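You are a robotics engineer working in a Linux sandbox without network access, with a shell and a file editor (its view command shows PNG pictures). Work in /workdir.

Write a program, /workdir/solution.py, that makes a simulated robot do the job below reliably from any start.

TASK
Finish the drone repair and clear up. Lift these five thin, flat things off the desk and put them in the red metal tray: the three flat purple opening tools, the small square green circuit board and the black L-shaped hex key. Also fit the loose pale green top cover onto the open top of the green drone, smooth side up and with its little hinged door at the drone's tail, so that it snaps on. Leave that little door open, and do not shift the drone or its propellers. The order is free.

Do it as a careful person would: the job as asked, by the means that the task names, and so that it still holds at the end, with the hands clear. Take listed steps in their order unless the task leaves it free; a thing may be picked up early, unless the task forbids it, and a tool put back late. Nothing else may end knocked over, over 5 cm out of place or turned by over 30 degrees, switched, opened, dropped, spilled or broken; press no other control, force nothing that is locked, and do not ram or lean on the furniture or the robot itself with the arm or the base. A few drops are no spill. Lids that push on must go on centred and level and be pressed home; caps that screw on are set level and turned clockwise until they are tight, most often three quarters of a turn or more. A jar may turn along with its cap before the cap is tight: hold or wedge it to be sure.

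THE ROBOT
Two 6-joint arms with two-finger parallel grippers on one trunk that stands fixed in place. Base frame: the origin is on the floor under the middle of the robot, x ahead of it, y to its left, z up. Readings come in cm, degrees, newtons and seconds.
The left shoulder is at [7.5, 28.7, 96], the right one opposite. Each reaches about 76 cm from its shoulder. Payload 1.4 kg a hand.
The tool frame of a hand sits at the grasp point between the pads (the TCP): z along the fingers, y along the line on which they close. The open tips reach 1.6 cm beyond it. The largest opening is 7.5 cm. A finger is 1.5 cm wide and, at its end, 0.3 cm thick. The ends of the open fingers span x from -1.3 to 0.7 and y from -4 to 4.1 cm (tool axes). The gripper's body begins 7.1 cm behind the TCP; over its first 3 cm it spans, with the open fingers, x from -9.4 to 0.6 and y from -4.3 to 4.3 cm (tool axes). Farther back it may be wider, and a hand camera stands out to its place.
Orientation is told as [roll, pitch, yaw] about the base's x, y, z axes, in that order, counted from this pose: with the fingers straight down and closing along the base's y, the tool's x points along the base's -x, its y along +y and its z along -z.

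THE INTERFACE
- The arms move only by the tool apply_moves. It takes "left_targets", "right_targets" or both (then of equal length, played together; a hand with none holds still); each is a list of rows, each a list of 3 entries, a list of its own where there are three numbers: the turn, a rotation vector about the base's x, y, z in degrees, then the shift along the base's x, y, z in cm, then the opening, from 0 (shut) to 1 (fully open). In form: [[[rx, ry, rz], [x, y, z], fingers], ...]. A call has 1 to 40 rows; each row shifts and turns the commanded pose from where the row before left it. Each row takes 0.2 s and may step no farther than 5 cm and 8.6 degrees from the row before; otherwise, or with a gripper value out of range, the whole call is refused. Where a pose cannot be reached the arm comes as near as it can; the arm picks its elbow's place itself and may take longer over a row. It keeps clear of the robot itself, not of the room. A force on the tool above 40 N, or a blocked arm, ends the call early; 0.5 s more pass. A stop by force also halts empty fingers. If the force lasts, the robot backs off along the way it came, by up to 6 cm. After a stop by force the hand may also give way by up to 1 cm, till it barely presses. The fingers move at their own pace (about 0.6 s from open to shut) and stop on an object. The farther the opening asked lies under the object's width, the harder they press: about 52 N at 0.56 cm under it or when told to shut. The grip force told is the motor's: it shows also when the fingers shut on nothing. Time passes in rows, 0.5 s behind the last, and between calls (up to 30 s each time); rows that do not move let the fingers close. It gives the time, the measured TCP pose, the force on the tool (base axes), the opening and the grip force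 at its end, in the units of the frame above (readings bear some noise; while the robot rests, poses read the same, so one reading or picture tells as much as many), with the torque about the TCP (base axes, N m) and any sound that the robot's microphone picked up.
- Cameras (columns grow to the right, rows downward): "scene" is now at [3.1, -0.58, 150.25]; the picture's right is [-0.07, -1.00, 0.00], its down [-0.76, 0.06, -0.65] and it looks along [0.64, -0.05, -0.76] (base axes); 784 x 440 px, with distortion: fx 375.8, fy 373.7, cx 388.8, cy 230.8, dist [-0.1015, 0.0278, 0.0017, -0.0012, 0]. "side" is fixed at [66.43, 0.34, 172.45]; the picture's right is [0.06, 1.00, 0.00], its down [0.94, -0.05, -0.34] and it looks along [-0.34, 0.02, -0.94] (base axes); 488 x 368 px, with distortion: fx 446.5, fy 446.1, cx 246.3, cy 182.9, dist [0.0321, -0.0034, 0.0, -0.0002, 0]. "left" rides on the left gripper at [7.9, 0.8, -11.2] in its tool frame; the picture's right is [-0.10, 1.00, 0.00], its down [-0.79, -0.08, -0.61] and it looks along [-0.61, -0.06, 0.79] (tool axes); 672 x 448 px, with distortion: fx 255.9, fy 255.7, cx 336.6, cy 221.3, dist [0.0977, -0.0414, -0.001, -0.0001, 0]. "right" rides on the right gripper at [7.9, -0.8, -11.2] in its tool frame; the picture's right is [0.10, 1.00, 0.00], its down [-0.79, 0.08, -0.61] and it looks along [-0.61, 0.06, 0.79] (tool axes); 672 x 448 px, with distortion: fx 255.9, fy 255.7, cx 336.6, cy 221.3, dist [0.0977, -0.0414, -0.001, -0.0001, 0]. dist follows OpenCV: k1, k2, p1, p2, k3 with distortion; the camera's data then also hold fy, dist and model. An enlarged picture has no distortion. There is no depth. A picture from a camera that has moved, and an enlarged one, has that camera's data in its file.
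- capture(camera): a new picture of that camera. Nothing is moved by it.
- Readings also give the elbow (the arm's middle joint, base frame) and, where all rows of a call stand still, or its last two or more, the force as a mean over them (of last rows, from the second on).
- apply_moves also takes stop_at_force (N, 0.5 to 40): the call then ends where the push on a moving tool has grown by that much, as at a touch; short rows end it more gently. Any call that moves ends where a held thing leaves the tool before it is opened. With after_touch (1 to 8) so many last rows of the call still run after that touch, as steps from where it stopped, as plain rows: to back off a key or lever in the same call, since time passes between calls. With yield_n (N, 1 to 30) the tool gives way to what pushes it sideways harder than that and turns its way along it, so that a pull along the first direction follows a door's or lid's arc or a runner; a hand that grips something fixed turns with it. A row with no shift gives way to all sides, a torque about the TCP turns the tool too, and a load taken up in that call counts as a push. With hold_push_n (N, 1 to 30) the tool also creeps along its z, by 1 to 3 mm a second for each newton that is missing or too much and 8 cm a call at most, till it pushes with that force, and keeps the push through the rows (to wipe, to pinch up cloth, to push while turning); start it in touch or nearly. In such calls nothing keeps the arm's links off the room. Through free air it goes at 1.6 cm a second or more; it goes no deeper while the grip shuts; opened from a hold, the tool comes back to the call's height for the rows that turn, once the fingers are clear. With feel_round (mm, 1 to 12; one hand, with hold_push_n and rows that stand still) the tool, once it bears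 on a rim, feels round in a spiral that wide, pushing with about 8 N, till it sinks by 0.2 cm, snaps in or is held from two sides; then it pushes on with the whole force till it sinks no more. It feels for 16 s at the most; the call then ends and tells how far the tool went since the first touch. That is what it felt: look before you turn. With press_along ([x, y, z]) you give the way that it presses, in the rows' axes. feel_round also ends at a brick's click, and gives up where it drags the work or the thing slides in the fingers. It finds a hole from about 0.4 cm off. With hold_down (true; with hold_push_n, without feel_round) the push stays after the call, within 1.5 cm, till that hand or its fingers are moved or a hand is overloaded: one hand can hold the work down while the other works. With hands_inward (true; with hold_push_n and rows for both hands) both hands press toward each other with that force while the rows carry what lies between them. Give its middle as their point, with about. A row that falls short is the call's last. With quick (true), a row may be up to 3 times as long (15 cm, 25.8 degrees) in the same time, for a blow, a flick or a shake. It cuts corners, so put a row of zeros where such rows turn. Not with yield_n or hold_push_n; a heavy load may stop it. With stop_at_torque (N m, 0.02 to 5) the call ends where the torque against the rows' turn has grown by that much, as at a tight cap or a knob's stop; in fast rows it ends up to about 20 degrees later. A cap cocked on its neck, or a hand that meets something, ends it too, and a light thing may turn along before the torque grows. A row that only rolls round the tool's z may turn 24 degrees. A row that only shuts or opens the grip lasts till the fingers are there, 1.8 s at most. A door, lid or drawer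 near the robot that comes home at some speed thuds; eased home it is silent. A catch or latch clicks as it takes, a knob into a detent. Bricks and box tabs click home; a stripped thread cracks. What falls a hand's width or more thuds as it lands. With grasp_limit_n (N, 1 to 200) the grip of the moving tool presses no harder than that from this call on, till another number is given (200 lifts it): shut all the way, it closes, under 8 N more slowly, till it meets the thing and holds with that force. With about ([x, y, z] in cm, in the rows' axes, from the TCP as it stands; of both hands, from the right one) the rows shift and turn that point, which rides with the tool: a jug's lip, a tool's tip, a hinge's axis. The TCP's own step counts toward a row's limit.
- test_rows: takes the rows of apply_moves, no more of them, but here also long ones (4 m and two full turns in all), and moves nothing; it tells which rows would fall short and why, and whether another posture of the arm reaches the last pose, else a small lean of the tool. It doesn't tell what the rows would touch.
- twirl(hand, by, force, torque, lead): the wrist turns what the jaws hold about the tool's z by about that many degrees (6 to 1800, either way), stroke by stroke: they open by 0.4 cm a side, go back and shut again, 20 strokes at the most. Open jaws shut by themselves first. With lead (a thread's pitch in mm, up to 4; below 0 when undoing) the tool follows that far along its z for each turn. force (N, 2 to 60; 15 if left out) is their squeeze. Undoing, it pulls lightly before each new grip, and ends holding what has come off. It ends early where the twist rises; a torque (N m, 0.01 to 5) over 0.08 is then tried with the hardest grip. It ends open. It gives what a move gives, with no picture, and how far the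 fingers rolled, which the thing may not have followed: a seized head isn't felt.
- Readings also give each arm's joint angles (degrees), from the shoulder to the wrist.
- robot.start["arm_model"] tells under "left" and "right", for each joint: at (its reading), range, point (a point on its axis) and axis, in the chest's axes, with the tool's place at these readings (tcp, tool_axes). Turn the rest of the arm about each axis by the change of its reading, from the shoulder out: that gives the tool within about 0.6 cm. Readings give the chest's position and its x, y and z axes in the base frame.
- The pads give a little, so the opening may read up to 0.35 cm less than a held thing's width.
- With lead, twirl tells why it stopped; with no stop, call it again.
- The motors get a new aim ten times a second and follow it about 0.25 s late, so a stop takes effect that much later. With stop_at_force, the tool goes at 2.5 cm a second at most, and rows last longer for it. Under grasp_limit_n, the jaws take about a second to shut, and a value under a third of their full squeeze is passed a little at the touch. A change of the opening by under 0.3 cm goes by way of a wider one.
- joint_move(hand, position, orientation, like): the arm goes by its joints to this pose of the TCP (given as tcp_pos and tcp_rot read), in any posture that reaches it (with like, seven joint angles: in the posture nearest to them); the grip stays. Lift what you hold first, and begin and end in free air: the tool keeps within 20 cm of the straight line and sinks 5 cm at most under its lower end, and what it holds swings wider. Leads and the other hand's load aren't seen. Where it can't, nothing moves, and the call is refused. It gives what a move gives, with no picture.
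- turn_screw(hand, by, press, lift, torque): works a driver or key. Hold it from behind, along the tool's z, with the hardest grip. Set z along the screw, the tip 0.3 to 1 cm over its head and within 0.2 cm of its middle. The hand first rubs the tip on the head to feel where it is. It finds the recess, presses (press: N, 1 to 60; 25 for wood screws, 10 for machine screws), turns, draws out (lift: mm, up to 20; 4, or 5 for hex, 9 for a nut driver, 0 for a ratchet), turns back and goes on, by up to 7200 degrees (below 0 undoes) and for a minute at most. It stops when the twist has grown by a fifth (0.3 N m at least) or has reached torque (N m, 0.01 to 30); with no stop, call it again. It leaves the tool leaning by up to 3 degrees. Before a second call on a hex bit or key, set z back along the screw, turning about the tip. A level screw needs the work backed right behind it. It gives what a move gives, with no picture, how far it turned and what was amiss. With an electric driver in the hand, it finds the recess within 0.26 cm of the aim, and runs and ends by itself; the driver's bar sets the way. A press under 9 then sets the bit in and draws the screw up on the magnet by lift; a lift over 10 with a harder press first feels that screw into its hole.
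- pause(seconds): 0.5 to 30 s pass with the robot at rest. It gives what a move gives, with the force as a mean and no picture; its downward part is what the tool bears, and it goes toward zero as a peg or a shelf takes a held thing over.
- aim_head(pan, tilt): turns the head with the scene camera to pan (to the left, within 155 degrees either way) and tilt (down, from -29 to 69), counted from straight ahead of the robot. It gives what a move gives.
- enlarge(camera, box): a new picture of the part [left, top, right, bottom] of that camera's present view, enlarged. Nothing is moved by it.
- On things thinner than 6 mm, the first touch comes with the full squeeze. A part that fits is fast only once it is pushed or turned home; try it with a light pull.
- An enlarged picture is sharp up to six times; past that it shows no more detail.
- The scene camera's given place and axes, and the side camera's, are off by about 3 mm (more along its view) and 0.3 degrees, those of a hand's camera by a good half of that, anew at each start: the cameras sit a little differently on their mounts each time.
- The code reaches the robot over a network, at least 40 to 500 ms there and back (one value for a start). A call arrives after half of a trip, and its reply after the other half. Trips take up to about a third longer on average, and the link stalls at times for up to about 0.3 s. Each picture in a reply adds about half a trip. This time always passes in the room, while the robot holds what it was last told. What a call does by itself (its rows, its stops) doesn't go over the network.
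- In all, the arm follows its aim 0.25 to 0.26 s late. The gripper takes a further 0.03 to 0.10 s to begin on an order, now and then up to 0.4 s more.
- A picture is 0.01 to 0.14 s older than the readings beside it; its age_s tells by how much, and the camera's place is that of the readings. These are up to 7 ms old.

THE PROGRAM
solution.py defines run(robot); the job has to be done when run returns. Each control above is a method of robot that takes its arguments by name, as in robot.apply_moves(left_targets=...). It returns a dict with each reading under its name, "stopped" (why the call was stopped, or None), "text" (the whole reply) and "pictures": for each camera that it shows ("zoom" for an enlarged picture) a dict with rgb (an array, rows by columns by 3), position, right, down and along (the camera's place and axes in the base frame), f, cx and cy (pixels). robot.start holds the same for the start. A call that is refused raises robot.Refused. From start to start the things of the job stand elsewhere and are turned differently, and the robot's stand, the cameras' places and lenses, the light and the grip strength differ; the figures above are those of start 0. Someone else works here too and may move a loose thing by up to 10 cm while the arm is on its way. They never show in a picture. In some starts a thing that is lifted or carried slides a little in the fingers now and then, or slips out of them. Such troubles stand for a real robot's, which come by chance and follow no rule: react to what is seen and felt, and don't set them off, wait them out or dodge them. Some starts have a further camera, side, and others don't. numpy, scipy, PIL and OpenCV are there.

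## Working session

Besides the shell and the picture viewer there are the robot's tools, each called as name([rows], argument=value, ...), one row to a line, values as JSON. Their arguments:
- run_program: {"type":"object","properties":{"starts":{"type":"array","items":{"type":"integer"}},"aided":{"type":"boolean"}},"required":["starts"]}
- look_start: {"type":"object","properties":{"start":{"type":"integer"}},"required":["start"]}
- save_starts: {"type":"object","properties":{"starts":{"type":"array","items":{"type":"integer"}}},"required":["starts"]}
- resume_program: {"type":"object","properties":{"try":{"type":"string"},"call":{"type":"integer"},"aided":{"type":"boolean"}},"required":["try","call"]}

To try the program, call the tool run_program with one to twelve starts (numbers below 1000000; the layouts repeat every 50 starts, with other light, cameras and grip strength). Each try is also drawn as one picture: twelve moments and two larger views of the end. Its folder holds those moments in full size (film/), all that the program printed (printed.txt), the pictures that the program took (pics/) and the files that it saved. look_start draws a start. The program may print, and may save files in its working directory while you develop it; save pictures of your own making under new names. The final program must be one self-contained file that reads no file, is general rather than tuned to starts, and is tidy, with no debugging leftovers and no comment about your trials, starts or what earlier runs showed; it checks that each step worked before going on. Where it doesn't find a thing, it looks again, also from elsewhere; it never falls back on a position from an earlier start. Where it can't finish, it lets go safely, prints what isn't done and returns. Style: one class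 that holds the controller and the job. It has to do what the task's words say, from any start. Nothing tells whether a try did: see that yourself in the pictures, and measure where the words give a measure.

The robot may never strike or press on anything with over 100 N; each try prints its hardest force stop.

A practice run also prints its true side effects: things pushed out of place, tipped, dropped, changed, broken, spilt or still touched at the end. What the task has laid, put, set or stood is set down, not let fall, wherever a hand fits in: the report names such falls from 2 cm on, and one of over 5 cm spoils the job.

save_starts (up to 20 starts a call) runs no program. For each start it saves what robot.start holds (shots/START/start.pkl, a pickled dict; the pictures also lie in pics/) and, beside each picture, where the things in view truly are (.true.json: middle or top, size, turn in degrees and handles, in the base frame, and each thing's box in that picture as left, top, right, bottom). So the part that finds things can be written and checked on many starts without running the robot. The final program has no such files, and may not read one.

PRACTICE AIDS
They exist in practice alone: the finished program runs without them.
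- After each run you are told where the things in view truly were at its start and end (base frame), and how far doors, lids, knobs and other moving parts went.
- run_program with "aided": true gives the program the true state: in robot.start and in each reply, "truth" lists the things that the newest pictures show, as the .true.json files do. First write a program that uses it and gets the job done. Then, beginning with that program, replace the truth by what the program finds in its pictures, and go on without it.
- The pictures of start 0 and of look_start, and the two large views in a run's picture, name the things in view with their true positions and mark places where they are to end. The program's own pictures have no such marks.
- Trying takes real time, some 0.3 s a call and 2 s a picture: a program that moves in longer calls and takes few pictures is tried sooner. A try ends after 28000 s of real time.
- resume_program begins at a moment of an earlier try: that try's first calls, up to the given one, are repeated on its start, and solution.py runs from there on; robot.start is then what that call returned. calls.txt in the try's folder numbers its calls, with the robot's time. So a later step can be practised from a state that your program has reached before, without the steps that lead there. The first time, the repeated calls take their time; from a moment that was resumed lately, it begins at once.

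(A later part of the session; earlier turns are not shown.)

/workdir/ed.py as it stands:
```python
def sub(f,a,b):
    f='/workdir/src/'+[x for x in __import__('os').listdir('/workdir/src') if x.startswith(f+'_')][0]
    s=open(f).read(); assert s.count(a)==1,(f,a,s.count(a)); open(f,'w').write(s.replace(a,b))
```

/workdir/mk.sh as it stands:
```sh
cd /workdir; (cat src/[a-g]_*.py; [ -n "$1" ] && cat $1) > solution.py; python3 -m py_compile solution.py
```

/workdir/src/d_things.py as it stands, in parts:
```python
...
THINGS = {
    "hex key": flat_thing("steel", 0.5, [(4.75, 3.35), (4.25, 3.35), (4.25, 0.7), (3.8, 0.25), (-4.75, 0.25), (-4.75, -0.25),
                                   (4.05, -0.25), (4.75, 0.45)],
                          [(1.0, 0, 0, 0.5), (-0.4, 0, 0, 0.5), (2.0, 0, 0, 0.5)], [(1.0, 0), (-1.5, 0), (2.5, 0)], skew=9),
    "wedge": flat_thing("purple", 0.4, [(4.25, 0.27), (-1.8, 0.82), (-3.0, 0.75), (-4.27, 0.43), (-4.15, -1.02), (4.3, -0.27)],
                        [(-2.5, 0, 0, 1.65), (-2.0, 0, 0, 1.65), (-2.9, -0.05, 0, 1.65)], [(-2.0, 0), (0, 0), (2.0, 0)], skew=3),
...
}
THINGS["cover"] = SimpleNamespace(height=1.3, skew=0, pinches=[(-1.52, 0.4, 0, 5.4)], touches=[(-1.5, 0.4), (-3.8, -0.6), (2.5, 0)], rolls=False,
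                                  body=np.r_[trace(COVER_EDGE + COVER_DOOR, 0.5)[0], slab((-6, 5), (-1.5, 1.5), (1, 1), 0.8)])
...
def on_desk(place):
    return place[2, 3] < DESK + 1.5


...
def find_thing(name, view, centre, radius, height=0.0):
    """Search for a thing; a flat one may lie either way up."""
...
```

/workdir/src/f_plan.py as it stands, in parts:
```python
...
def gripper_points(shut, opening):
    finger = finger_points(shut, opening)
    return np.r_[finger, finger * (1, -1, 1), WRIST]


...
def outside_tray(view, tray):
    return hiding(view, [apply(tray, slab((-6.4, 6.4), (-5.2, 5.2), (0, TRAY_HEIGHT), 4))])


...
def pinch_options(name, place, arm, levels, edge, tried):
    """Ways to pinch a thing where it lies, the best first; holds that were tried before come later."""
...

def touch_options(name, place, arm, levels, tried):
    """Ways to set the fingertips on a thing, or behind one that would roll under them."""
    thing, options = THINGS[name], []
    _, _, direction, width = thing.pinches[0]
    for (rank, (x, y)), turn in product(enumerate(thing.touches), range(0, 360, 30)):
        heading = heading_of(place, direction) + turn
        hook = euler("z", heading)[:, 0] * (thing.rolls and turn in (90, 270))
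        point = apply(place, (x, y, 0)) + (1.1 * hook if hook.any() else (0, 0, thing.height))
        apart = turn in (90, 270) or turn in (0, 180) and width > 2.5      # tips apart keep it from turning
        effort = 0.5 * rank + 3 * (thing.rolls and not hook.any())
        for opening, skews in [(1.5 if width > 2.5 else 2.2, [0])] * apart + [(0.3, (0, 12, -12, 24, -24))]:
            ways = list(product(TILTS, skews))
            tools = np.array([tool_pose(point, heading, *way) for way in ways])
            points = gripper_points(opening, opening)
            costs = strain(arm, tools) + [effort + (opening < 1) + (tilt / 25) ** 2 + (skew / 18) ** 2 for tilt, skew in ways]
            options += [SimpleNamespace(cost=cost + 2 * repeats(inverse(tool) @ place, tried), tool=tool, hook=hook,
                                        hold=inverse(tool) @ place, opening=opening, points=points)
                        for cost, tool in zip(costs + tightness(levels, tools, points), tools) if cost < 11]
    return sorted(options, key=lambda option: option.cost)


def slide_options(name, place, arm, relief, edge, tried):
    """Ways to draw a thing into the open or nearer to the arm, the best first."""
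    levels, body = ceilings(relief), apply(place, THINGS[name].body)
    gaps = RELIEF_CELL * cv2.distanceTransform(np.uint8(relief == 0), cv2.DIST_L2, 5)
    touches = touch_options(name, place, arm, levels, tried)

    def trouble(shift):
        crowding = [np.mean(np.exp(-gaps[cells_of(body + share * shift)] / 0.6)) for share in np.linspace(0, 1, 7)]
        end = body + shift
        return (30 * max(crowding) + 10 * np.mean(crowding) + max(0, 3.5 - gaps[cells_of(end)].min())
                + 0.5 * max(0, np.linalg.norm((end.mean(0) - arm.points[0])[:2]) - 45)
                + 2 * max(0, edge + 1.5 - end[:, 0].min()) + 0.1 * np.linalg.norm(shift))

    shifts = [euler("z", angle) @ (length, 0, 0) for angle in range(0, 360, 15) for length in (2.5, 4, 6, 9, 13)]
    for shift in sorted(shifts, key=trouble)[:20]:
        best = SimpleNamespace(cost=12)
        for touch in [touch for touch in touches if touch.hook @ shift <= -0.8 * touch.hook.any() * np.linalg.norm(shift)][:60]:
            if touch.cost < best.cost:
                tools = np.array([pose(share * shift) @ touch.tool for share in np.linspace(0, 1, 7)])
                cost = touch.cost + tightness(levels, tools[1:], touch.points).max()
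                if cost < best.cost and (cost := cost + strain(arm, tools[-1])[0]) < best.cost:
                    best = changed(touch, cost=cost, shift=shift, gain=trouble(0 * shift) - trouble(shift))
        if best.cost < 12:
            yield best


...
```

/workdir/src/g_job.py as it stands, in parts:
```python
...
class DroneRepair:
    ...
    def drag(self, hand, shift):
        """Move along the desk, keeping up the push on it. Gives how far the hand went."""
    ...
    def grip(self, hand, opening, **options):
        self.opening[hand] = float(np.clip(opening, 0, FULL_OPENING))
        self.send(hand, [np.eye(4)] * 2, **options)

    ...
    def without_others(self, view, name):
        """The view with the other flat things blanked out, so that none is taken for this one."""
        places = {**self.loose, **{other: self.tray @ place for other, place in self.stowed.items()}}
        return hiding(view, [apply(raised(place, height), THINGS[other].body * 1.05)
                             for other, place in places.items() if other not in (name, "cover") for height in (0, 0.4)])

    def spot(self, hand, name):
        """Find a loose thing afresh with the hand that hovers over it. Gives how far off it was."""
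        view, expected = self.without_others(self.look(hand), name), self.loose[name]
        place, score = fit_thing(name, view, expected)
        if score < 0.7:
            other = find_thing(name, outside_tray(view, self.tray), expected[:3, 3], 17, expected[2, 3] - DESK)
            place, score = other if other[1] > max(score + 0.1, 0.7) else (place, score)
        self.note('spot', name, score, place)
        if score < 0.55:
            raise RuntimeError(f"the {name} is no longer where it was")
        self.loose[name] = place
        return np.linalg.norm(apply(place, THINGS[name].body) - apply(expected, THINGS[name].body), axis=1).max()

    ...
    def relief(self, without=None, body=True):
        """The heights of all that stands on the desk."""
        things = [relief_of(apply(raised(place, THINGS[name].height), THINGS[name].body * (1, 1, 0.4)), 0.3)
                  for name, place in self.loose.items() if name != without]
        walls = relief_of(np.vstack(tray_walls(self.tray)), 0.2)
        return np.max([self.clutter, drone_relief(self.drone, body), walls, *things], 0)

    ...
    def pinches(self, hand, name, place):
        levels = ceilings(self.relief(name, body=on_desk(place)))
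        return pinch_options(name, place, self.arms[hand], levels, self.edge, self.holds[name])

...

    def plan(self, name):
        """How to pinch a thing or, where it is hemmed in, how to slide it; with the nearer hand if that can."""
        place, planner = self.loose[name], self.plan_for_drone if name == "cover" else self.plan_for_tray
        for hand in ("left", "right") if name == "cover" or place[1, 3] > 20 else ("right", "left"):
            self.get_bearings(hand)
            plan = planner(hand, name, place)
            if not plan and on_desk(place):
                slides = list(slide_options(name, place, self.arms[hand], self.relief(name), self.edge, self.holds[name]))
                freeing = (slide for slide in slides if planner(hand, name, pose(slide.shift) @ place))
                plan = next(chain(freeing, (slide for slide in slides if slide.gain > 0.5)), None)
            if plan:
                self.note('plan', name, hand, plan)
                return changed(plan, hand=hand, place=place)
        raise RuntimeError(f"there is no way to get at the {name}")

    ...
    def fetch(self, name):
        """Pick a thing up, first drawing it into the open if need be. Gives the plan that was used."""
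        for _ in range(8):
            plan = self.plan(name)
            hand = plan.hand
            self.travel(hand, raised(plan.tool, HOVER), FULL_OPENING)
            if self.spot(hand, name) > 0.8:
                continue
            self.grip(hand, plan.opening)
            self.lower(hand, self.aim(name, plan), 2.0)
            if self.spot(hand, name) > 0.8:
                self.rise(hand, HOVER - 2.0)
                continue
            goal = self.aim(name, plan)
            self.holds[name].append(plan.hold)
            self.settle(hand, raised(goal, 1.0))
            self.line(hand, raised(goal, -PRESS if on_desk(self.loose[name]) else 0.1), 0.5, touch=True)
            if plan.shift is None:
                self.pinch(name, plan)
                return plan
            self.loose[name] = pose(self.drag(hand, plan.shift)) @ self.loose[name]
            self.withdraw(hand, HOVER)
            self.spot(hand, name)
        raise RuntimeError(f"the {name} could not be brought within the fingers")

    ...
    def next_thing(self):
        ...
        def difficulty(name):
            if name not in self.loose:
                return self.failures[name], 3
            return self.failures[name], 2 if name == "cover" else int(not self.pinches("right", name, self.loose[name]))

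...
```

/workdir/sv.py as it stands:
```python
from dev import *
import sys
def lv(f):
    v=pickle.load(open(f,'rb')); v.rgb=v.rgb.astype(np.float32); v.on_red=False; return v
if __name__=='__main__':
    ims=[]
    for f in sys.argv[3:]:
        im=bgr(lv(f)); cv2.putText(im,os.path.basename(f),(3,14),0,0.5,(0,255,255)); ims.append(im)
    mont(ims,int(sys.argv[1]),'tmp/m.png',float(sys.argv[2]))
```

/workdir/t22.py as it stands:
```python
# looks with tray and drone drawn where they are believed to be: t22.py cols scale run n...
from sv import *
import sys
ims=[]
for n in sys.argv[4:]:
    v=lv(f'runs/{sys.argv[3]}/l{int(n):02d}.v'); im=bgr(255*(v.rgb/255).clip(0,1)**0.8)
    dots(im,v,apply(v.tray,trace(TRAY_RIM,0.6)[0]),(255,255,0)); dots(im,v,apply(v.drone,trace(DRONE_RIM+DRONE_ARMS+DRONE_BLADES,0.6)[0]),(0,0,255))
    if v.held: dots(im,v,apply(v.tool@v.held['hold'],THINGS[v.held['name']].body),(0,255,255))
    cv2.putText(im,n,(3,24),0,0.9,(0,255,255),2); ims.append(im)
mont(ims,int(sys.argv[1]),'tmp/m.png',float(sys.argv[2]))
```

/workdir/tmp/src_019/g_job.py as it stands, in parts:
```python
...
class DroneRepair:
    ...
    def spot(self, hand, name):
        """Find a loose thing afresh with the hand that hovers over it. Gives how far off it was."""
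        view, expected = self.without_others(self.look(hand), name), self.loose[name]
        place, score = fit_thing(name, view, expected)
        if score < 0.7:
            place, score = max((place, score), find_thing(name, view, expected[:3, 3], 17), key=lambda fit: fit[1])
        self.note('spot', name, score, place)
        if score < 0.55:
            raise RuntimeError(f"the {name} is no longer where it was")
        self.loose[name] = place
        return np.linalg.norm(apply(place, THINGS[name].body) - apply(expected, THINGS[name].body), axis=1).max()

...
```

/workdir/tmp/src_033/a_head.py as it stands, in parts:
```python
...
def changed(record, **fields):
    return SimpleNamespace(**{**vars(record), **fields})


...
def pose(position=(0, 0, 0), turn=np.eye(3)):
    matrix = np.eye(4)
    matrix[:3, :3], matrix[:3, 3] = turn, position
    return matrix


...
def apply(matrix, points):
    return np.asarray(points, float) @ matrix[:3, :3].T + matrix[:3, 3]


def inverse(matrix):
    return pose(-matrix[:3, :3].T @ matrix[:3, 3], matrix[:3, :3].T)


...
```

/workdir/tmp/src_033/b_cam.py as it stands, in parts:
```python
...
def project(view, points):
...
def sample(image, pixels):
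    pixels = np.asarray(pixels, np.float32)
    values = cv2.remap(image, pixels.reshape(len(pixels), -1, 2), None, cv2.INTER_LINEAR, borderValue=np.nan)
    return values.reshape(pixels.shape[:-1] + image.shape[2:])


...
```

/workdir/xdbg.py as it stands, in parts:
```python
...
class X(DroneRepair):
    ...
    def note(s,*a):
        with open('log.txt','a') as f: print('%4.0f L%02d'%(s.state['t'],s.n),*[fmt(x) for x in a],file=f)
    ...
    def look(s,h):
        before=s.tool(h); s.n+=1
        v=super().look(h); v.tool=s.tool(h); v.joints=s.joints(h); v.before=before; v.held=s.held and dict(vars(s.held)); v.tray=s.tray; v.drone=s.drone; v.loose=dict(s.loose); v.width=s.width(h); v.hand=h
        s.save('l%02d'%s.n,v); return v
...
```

run_program(starts=[20], aided=true)

```text
start 20: the program ran to its end; ended at 92 s after 49 calls; force stops 0; side effects: drone cover is still touched; picture: runs/035_start20/film.png
truly, at the start (base frame, cm): hex key middle [43.6, -26.7, 75.2], turned 79.0 degrees; red battery tray top [56.4, -0.6, 75.2], turned 78.0 degrees; wide opening wedge middle [51.0, -15.6, 75.2], turned -28.0 degrees; pry tool middle [59.7, -17.8, 75.2], turned -106.0 degrees; steel case opener middle [61.8, -25.9, 75.2], turned 134.0 degrees; spare motor board middle [42.5, -35.8, 75.1], turned 103.0 degrees; camera drone middle [44.7, 16.6, 77.0], turned 89.0 degrees; front left motor middle [40.6, 7.6, 79.5], turned to -0.0 degrees (shut 0.0, open 360.0); front left first propeller blade middle [41.9, 9.4, 80.0], turned to 0.0 degrees (shut 0.0, open 360.0); front left second propeller blade middle [42.0, 10.3, 80.2], turned to 0.0 degrees (shut 0.0, open 360.0); front left drone arm middle [41.1, 8.9, 78.1], turned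 to 0.0 degrees (shut 0.0, open 100.0); drone camera middle [38.3, 16.2, 77.1], turned to 0.0 degrees (shut 0.0, open -85.0); front right first propeller blade middle [37.7, 24.6, 80.1], turned to -0.0 degrees (shut 0.0, open 360.0); front right motor middle [40.2, 25.2, 79.5], turned to 0.0 degrees (shut 0.0, open 360.0); front right drone arm middle [40.8, 23.8, 78.1], turned to 0.0 degrees (shut 0.0, open 100.0); front right second propeller blade middle [39.6, 28.3, 80.1], turned to -0.0 degrees (shut 0.0, open 360.0)
truly, at the end (base frame, cm): hex key middle [43.6, -26.7, 75.2], turned 79.0 degrees; red battery tray top [56.4, -0.6, 75.2], turned 78.0 degrees; wide opening wedge middle [51.0, -15.6, 75.2], turned -28.0 degrees; pry tool middle [59.7, -17.8, 75.2], turned -106.0 degrees; steel case opener middle [61.8, -25.9, 75.2], turned 134.0 degrees; spare motor board middle [42.5, -35.8, 75.1], turned 103.0 degrees; camera drone middle [44.1, 17.0, 77.1], turned 92.0 degrees; battery door middle [52.9, 38.2, 76.0], turned to 0.1 degrees (shut 75.0, open 0.0); drone top cover middle [52.2, 31.2, 75.8], turned 172.0 degrees; rear right second propeller blade middle [51.6, 30.0, 78.6], turned to -0.3 degrees (shut 0.0, open 360.0); screw of the rear right second propeller blade middle [51.1, 27.4, 78.7], turned 89.0 degrees; rear right motor middle [51.6, 26.7, 78.1], turned to 0.1 degrees (shut 0.0, open 360.0); screw of the rear right first propeller blade middle [51.6, 26.6, 78.8], turned 89.0 degrees; rear right first propeller blade middle [48.9, 26.6, 78.4], turned to 0.0 degrees (shut 0.0, open 360.0); rear right drone arm middle [50.6, 24.5, 77.1], turned to 0.1 degrees (shut 0.0, open 100.0); front right second propeller blade middle [38.0, 28.5,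 79.5], turned to 0.2 degrees (shut 0.0, open 360.0)
truly, parts that move: front left motor turns from 0 (shut) to 360 (open) degrees: -0 at the start, -0 to -0 on the way, -0 at the end; front left first propeller blade turns from 0 (shut) to 360 (open) degrees: 0 at the start, 0 to 0 on the way, 0 at the end; front left second propeller blade turns from 0 (shut) to 360 (open) degrees: 0 at the start, 0 to 0 on the way, 0 at the end; front left drone arm turns from 0 (shut) to 100 (open) degrees: 0 at the start, 0 to 0 on the way, 0 at the end; drone camera turns from 0 (shut) to -85 (open) degrees: 0 at the start, 0 to 0 on the way, 0 at the end; front right first propeller blade turns from 0 (shut) to 360 (open) degrees: -0 at the start, -0 to -0 on the way, -0 at the end; front right motor turns from 0 (shut) to 360 (open) degrees: 0 at the start, 0 to 0 on the way, 0 at the end; front right drone arm turns from 0 (shut) to 100 (open) degrees: 0 at the start, 0 to 0 on the way, 0 at the end
pinches ['53.15 31.65 75.00 h92 t-0 s0 1.0', '53.14 31.97 75.06 h-88 t10 s-0 1.1', '53.14 31.98 75.06 h92 t10 s0 1.1', '53.13 32.30 75.00 h-88 t-0 s0 1.2']
start [('camera drone', [44.7, 16.6, 77.0], 89.0, 0)] 45.19 17.05 84.15 h-18 t-0 s0
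press 0.2 L5 [('camera drone', [44.7, 16.6, 77.0], 89.0, 1), ('battery door', [52.1, 37.4, 76.3], 0.1, None), ('rear right motor', [52.9, 25.8, 77.5], 0.0, None)] 51.96 34.18 76.83 h92 t0 s-0
press -0.3 L6 [('camera drone', [44.7, 16.6, 77.1], 89.0, 1), ('battery door', [52.2, 37.4, 76.2], 0.1, None), ('rear right motor', [52.8, 25.8, 77.7], 0.0, None)] 52.02 34.25 76.80 h92 t0 s-0
press -0.8 L7 [('camera drone', [44.7, 16.6, 77.1], 89.0, 1), ('battery door', [52.2, 37.4, 76.2], 0.1, None), ('rear right motor', [52.9, 25.8, 77.7], 0.0, None)] 52.03 34.22 76.77 h92 t0 s-0
press -1.3 L8 [('camera drone', [44.7, 16.6, 77.1], 89.0, 2), ('battery door', [52.2, 37.3, 76.2], 0.1, None), ('rear right motor', [52.9, 25.8, 77.7], 0.0, None)] 52.04 34.21 76.78 h92 t-0 s-0
drag L9 [('camera drone', [44.7, 16.6, 77.1], 89.0, 2), ('battery door', [52.2, 37.3, 76.2], 0.1, None), ('rear right motor', [52.9, 25.8, 77.7], 0.0, None)] 52.03 34.20 76.76 h91 t-1 s-0
drag L10 [('camera drone', [44.7, 16.7, 77.2], 89.0, 3), ('battery door', [52.3, 37.4, 76.1], 0.1, None), ('rear right motor', [52.8, 25.8, 77.9], 0.0, None)] 52.07 34.24 76.78 h91 t-3 s-1
drag L11 [('camera drone', [44.5, 16.8, 77.2], 90.0, 3), ('battery door', [52.5, 37.6, 76.0], 0.1, None), ('rear right motor', [52.4, 26.1, 78.1], 0.1, None)] 52.19 34.61 76.78 h90 t-4 s-1
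drag L12 [('camera drone', [44.1, 17.0, 77.1], 92.0, 5), ('battery door', [52.9, 38.2, 76.0], 0.1, None), ('rear right motor', [51.6, 26.7, 78.1], 0.1, None)] 52.40 35.52 76.80 h91 t-4 s-1
```

```bash
cd /workdir; grep "wedge" runs/034_start39/log.txt | sed -n '7,12p' | cut -c1-120; python3 t22.py 4 0.5 034_start39 31 32 42 43
```

```text
 371 L41 plan wedge right SLIDE 61.39 1.51 75.62 h-28 t30 s24 by [ -0. -13.   0.]
 390 L42 spot wedge 0.52 [61.13 3.66 75.00 | -180.0 0.0 88.9]
 390 L42 SETBACK the wedge is no longer where it was
 400 L42 stock wedge 1.19 [60.99 3.69 75.00 | 180.0 0.0 91.7]
 400 L42 plan wedge right SLIDE 61.39 1.51 75.62 h-28 t30 s24 by [ -0. -13.   0.]
 420 L43 spot wedge 0.55 [61.14 3.69 75.00 | -180.0 0.0 89.1]
```

View /workdir/tmp/m.png

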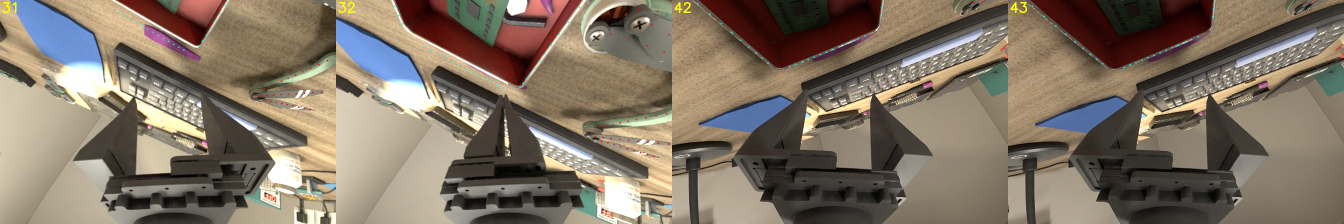

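```bash
cd /workdir && cat > tmp/e2.py <<'EOF'
from ed import sub
sub('g','''        view, expected = self.without_others(self.look(hand), name), self.loose[name]
''','''        view, expected = outside_tray(self.without_others(self.look(hand), name), self.tray), self.loose[name]
        if np.mean(sample(np.float32(view.hidden), project(view, apply(expected, THINGS[name].body))) == 0) < 0.35:
            self.note('spot hidden', name)
            return 0                                           # hidden from here; the last sighting stands
''')
sub('g','find_thing(name, outside_tray(view, self.tray), expected','find_thing(name, view, expected')
sub('d','touches=[(-1.5, 0.4), (-3.8, -0.6), (2.5, 0)]','touches=[(-1.5, 0.4)]')
sub('f','''def touch_options(name, place, arm, levels, tried):
    """Ways to set the fingertips on a thing, or behind one that would roll under them."""
    thing, options = THINGS[name], []
    _, _, direction, width = thing.pinches[0]
''','''def touch_options(name, place, arm, levels, edge, tried):
    """Ways to set the fingertips on a thing, behind one that would roll, or loosely round the cover's waist."""
    thing, options = THINGS[name], []
    _, _, direction, width = thing.pinches[0]
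    if name == "cover":                                    # pressed from above, it may tip up against the drone
        options = [changed(pinch, cost=pinch.cost - 2, hook=np.zeros(3), closing=width + 0.3,
                           points=gripper_points(width, pinch.opening))
                   for pinch in pinch_options(name, place, arm, levels, edge, [])]
''')
sub('f','hold=inverse(tool) @ place, opening=opening, points=points)','hold=inverse(tool) @ place, opening=opening, closing=opening, points=points)')
sub('f','touches = touch_options(name, place, arm, levels, tried)','touches = touch_options(name, place, arm, levels, edge, tried)')
sub('f','''    """Ways to draw a thing into the open or nearer to the arm, the best first."""''','''    """Ways to draw a thing into the open or nearer to the arm, each with how much that eases its lot."""''')
sub('g','''            plan = planner(hand, name, place)
            if not plan and on_desk(place):
                slides = list(slide_options(name, place, self.arms[hand], self.relief(name), self.edge, self.holds[name]))
                freeing = (slide for slide in slides if planner(hand, name, pose(slide.shift) @ place))
                plan = next(chain(freeing, (slide for slide in slides if slide.gain > 0.5)), None)
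''','''            plan = planner(hand, name, place) or on_desk(place) and self.plan_slide(hand, name, planner)
''')
sub('g','''    def plan(self, name):
''','''    def plan_slide(self, hand, name, planner):
        """The slide after which the thing is most easily pinched; failing that, one that brings it some way out."""
        place, ranked = self.loose[name], []
        for slide in slide_options(name, place, self.arms[hand], self.relief(name), self.edge, self.holds[name]):
            pinch = min([option.cost for option in self.pinches(hand, name, pose(slide.shift) @ place)], default=np.inf)
            ranked.append((slide.cost - slide.gain + min(pinch, 10), pinch < np.inf, slide))
        ranked.sort(key=lambda entry: entry[0])
        freeing = (slide for _, free, slide in ranked if free and planner(hand, name, pose(slide.shift) @ place))
        return next(chain(freeing, (slide for _, _, slide in ranked if slide.gain > 2)), None)

    def plan(self, name):
''')
sub('g','''            self.loose[name] = pose(self.drag(hand, plan.shift)) @ self.loose[name]
''','''            self.grip(hand, plan.closing)
            self.loose[name] = pose(self.drag(hand, plan.shift)) @ self.loose[name]
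            self.grip(hand, plan.opening)
''')
sub('g','''                return self.failures[name], 3
            return self.failures[name], 2 if''','''                return self.failures[name] // 2, 3
            return self.failures[name] // 2, 2 if''')
EOF
PYTHONPATH=. python3 tmp/e2.py && sh mk.sh xdbg.py
(python3 t43.py all 20 27 39  > tmp/a.txt & python3 t43.py cover 1 4 6 7 9 12 13 16 17 18 22 24 25 34 35 > tmp/b.txt; wait) ; cat tmp/a.txt tmp/b.txt | sed 's/ s-\?0 / /g; s/ 0\.  \]/]/' | cut -c1-105
```

```text
20    cover left SLIDE 53.15 31.65 75.00 h92 t-0 by [-6.5  11.26 ]
20 cover left 46.64 43.24 75.06 h92 t10 op7.2 cost 1.1/3.3 -> 45.89 16.44 78.33 h1 t8 s1 cpu 17
27    wedge right SLIDE 60.90 -11.68 75.52 h-90 t-15 s12 by [ -6.5  -11.26  ]
27 wedge right 54.40 -18.77 75.00 h-90 t-0 op3.5 cost 1.0/4.6 -> 49.97 -12.18 76.40 h120 t-0 cpu 29
27    pry tool right SLIDE 64.06 -19.90 75.22 h12 t30 by [-11.26  -6.5   ]
27 pry tool right 51.36 -26.80 75.00 h102 t-0 op2.5 cost 1.0/4.6 -> 51.81 -7.59 76.40 h-90 t-0 cpu 45
27 cover left 52.23 26.33 75.06 h93 t10 op7.2 cost 1.1/6.0 -> 51.74 7.44 78.31 h-118 t8 s1 cpu 45
39    wedge right SLIDE 61.50 2.37 75.69 h30 t40 s12 by [ -0. -13.   0.]
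39    wedge right SLIDE 61.59 -10.80 75.62 h-0 t30 by [-12.56  -3.36  ]
39 wedge right 48.64 -14.99 75.15 h-90 t20 op3.5 cost 1.6/5.1 -> 54.13 0.50 77.23 h15 t30 cpu 26
39 cover left 52.26 36.46 75.00 h92 t-0 op7.2 cost 1.0/3.2 -> 48.30 17.67 78.27 h44 t-2 s1 cpu 27
1    cover left SLIDE 42.53 36.89 75.00 h-88 t-0 by [0. 6. 0.]
1 cover left 42.55 42.24 75.00 h92 t-0 op7.2 cost 1.0/3.2 -> 44.18 13.53 78.26 h-13 t-3 s1 cpu 5
4    cover left SLIDE 52.58 31.14 75.00 h92 t-0 by [-3.   5.2  0. ]
4 cover left 49.57 36.60 75.22 h-88 t30 op7.2 cost 2.4/4.6 -> 45.95 14.11 78.48 h11 t32 s-1 cpu 5
6    cover left SLIDE 52.26 36.46 75.00 h92 t-0 by [-6.5  11.26 ]
6 cover left 45.75 48.05 75.06 h92 t10 op7.2 cost 1.1/3.5 -> 52.74 19.03 78.31 h58 t8 s1 cpu 6
7    cover left SLIDE 47.12 30.78 75.00 h93 t-0 by [ 0. 13.  0.]
7 cover left 47.10 44.11 75.06 h93 t10 op7.2 cost 1.1/3.3 -> 43.23 12.41 78.30 h19 t7 s1 cpu 6
9    cover left SLIDE 52.67 31.71 75.00 h92 t-0 by [-4.5   7.79 ]
9 cover left 48.15 39.76 75.23 h-88 t30 op7.2 cost 2.4/6.4 -> 50.51 15.96 78.48 h-73 t32 s-1 cpu 6
12    cover left SLIDE 47.04 36.81 75.00 h-87 t-0 by [1.04 3.86]
12 cover left 48.09 40.29 75.22 h-87 t30 op7.2 cost 2.4/4.6 -> 39.28 19.54 78.48 h-4 t32 s-2 cpu 6
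13    cover left SLIDE 42.24 31.64 75.00 h-88 t-0 by [-1.55  5.8  ]
13 cover left 40.71 36.78 75.00 h92 t-0 op7.2 cost 1.0/3.2 -> 37.75 14.66 78.27 h82 t-2 s1 cpu 5
16    cover left SLIDE 42.64 32.24 75.00 h-88 t-0 by [0. 6. 0.]
16 cover left 42.66 37.85 75.23 h-88 t30 op7.2 cost 2.4/4.6 -> 40.55 12.82 78.49 h-59 t32 s-1 cpu 6
17    cover left SLIDE 47.79 26.14 75.00 h92 t-0 by [1.55 5.8 ]
17 cover left 49.33 32.19 75.22 h-88 t30 op7.2 cost 2.4/6.4 -> 39.77 9.88 78.48 h-83 t32 s-2 cpu 5
18    cover left SLIDE 47.25 31.48 75.00 h93 t-0 by [-2.83  2.83 ]
18 cover left 44.40 34.63 75.06 h93 t10 op7.2 cost 1.1/3.3 -> 42.75 13.78 78.31 h-85 t8 s1 cpu 5
22    cover left SLIDE 47.84 31.97 76.30 h93 t-0 by [-2.33  8.69 ]
22 cover left 45.52 40.36 75.00 h93 t-0 op7.2 cost 1.0/3.2 -> 46.79 18.15 78.27 h10 t-2 s1 cpu 5
24    cover left SLIDE 47.85 26.99 75.00 h-86 t-0 by [-1.04  3.86 ]
24 cover left 46.83 30.47 75.22 h-86 t30 op7.2 cost 2.4/4.6 -> 48.08 8.08 78.50 h22 t32 s-1 cpu 5
25    cover left SLIDE 47.27 31.55 75.00 h93 t-0 by [-1.55  5.8  ]
25 cover left 45.70 37.67 75.06 h93 t10 op7.2 cost 1.1/3.3 -> 47.10 13.64 78.32 h8 t8 s1 cpu 5
34    cover left SLIDE 47.44 36.79 76.30 h93 t-0 by [ 0. 13.  0.]
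34 cover left 47.45 49.49 75.00 h93 t-0 op7.2 cost 1.0/3.2 -> 37.68 25.63 78.27 h89 t-2 s1 cpu 5
35    cover left SLIDE 47.89 26.34 75.00 h94 t-0 by [3.  5.2 0. ]
35 cover left 50.89 31.54 75.00 h94 t-0 op7.2 cost 2.0/4.2 -> 39.37 10.94 78.28 h90 t-2 s1 cpu 5
```

```bash
cd /workdir && python3 - <<'EOF'
from ed import sub
sub('f','+ 0.1 * np.linalg.norm(shift))','+ 0.25 * np.linalg.norm(shift))')
EOF
sh mk.sh xdbg.py; python3 t43.py cover 6 7 20 34 | cut -c1-100; python3 t43.py flat 39 | cut -c1-100
```

```text
6    cover left SLIDE 52.26 36.46 75.00 h92 t-0 s0 by [-1.55  5.8   0.  ]
6 cover left 50.69 42.59 75.06 h92 t10 s0 op7.2 cost 1.1/3.5 -> 52.74 19.03 78.31 h58 t8 s1 cpu 6
7    cover left SLIDE 47.12 30.78 75.00 h93 t-0 s0 by [4.5  7.79 0.  ]
7 cover left 51.60 38.90 75.06 h93 t10 s0 op7.2 cost 1.1/3.3 -> 43.23 12.41 78.30 h19 t7 s1 cpu 6
20    cover left SLIDE 53.15 31.65 75.00 h92 t-0 s0 by [-6.36  6.36  0.  ]
20 cover left 46.78 38.34 75.06 h92 t10 s0 op7.2 cost 1.1/3.3 -> 45.89 16.44 78.33 h1 t8 s1 cpu 4
34    cover left SLIDE 47.44 36.79 76.30 h93 t-0 s0 by [2.33 8.69 0.  ]
34 cover left 49.78 45.18 75.00 h93 t-0 s0 op7.2 cost 1.0/3.2 -> 37.68 25.63 78.27 h89 t-2 s1 cpu 5
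39 XXXX there is no way to get at the wedge
```

```bash
cd /workdir && python3 - <<'EOF'
from ed import sub
sub('f','+ 0.25 * np.linalg.norm(shift))','+ 0.1 * np.linalg.norm(shift))')
sub('g','ranked.append((slide.cost - slide.gain + min(pinch, 10), pinch < np.inf, slide))','''ranked.append((slide.cost + 0.15 * np.linalg.norm(slide.shift) - slide.gain + min(pinch, 10), pinch < np.inf, slide))''')
sub('g','if slide.gain > 2)','if slide.gain > 1)')
EOF
sh mk.sh xdbg.py; python3 t43.py cover 6 20 34 | cut -c1-100; python3 t43.py flat 39 | cut -c1-100
```

```text
6    cover left SLIDE 52.26 36.46 75.00 h92 t-0 s0 by [-1.55  5.8   0.  ]
6 cover left 50.69 42.59 75.06 h92 t10 s0 op7.2 cost 1.1/3.5 -> 52.74 19.03 78.31 h58 t8 s1 cpu 6
20    cover left SLIDE 53.15 31.65 75.00 h92 t-0 s0 by [-6.36  6.36  0.  ]
20 cover left 46.78 38.34 75.06 h92 t10 s0 op7.2 cost 1.1/3.3 -> 45.89 16.44 78.33 h1 t8 s1 cpu 5
34    cover left SLIDE 47.44 36.79 76.30 h93 t-0 s0 by [2.33 8.69 0.  ]
34 cover left 49.78 45.18 75.00 h93 t-0 s0 op7.2 cost 1.0/3.2 -> 37.68 25.63 78.27 h89 t-2 s1 cpu 5
39    wedge right SLIDE 61.50 2.37 75.69 h30 t40 s12 by [ -0. -13.   0.]
39    wedge right SLIDE 61.59 -10.80 75.62 h-0 t30 s0 by [-12.56  -3.36   0.  ]
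39 wedge right 48.64 -14.99 75.15 h-90 t20 s0 op3.5 cost 1.6/5.1 -> 54.13 0.50 77.23 h15 t30 s0 cpu 
```

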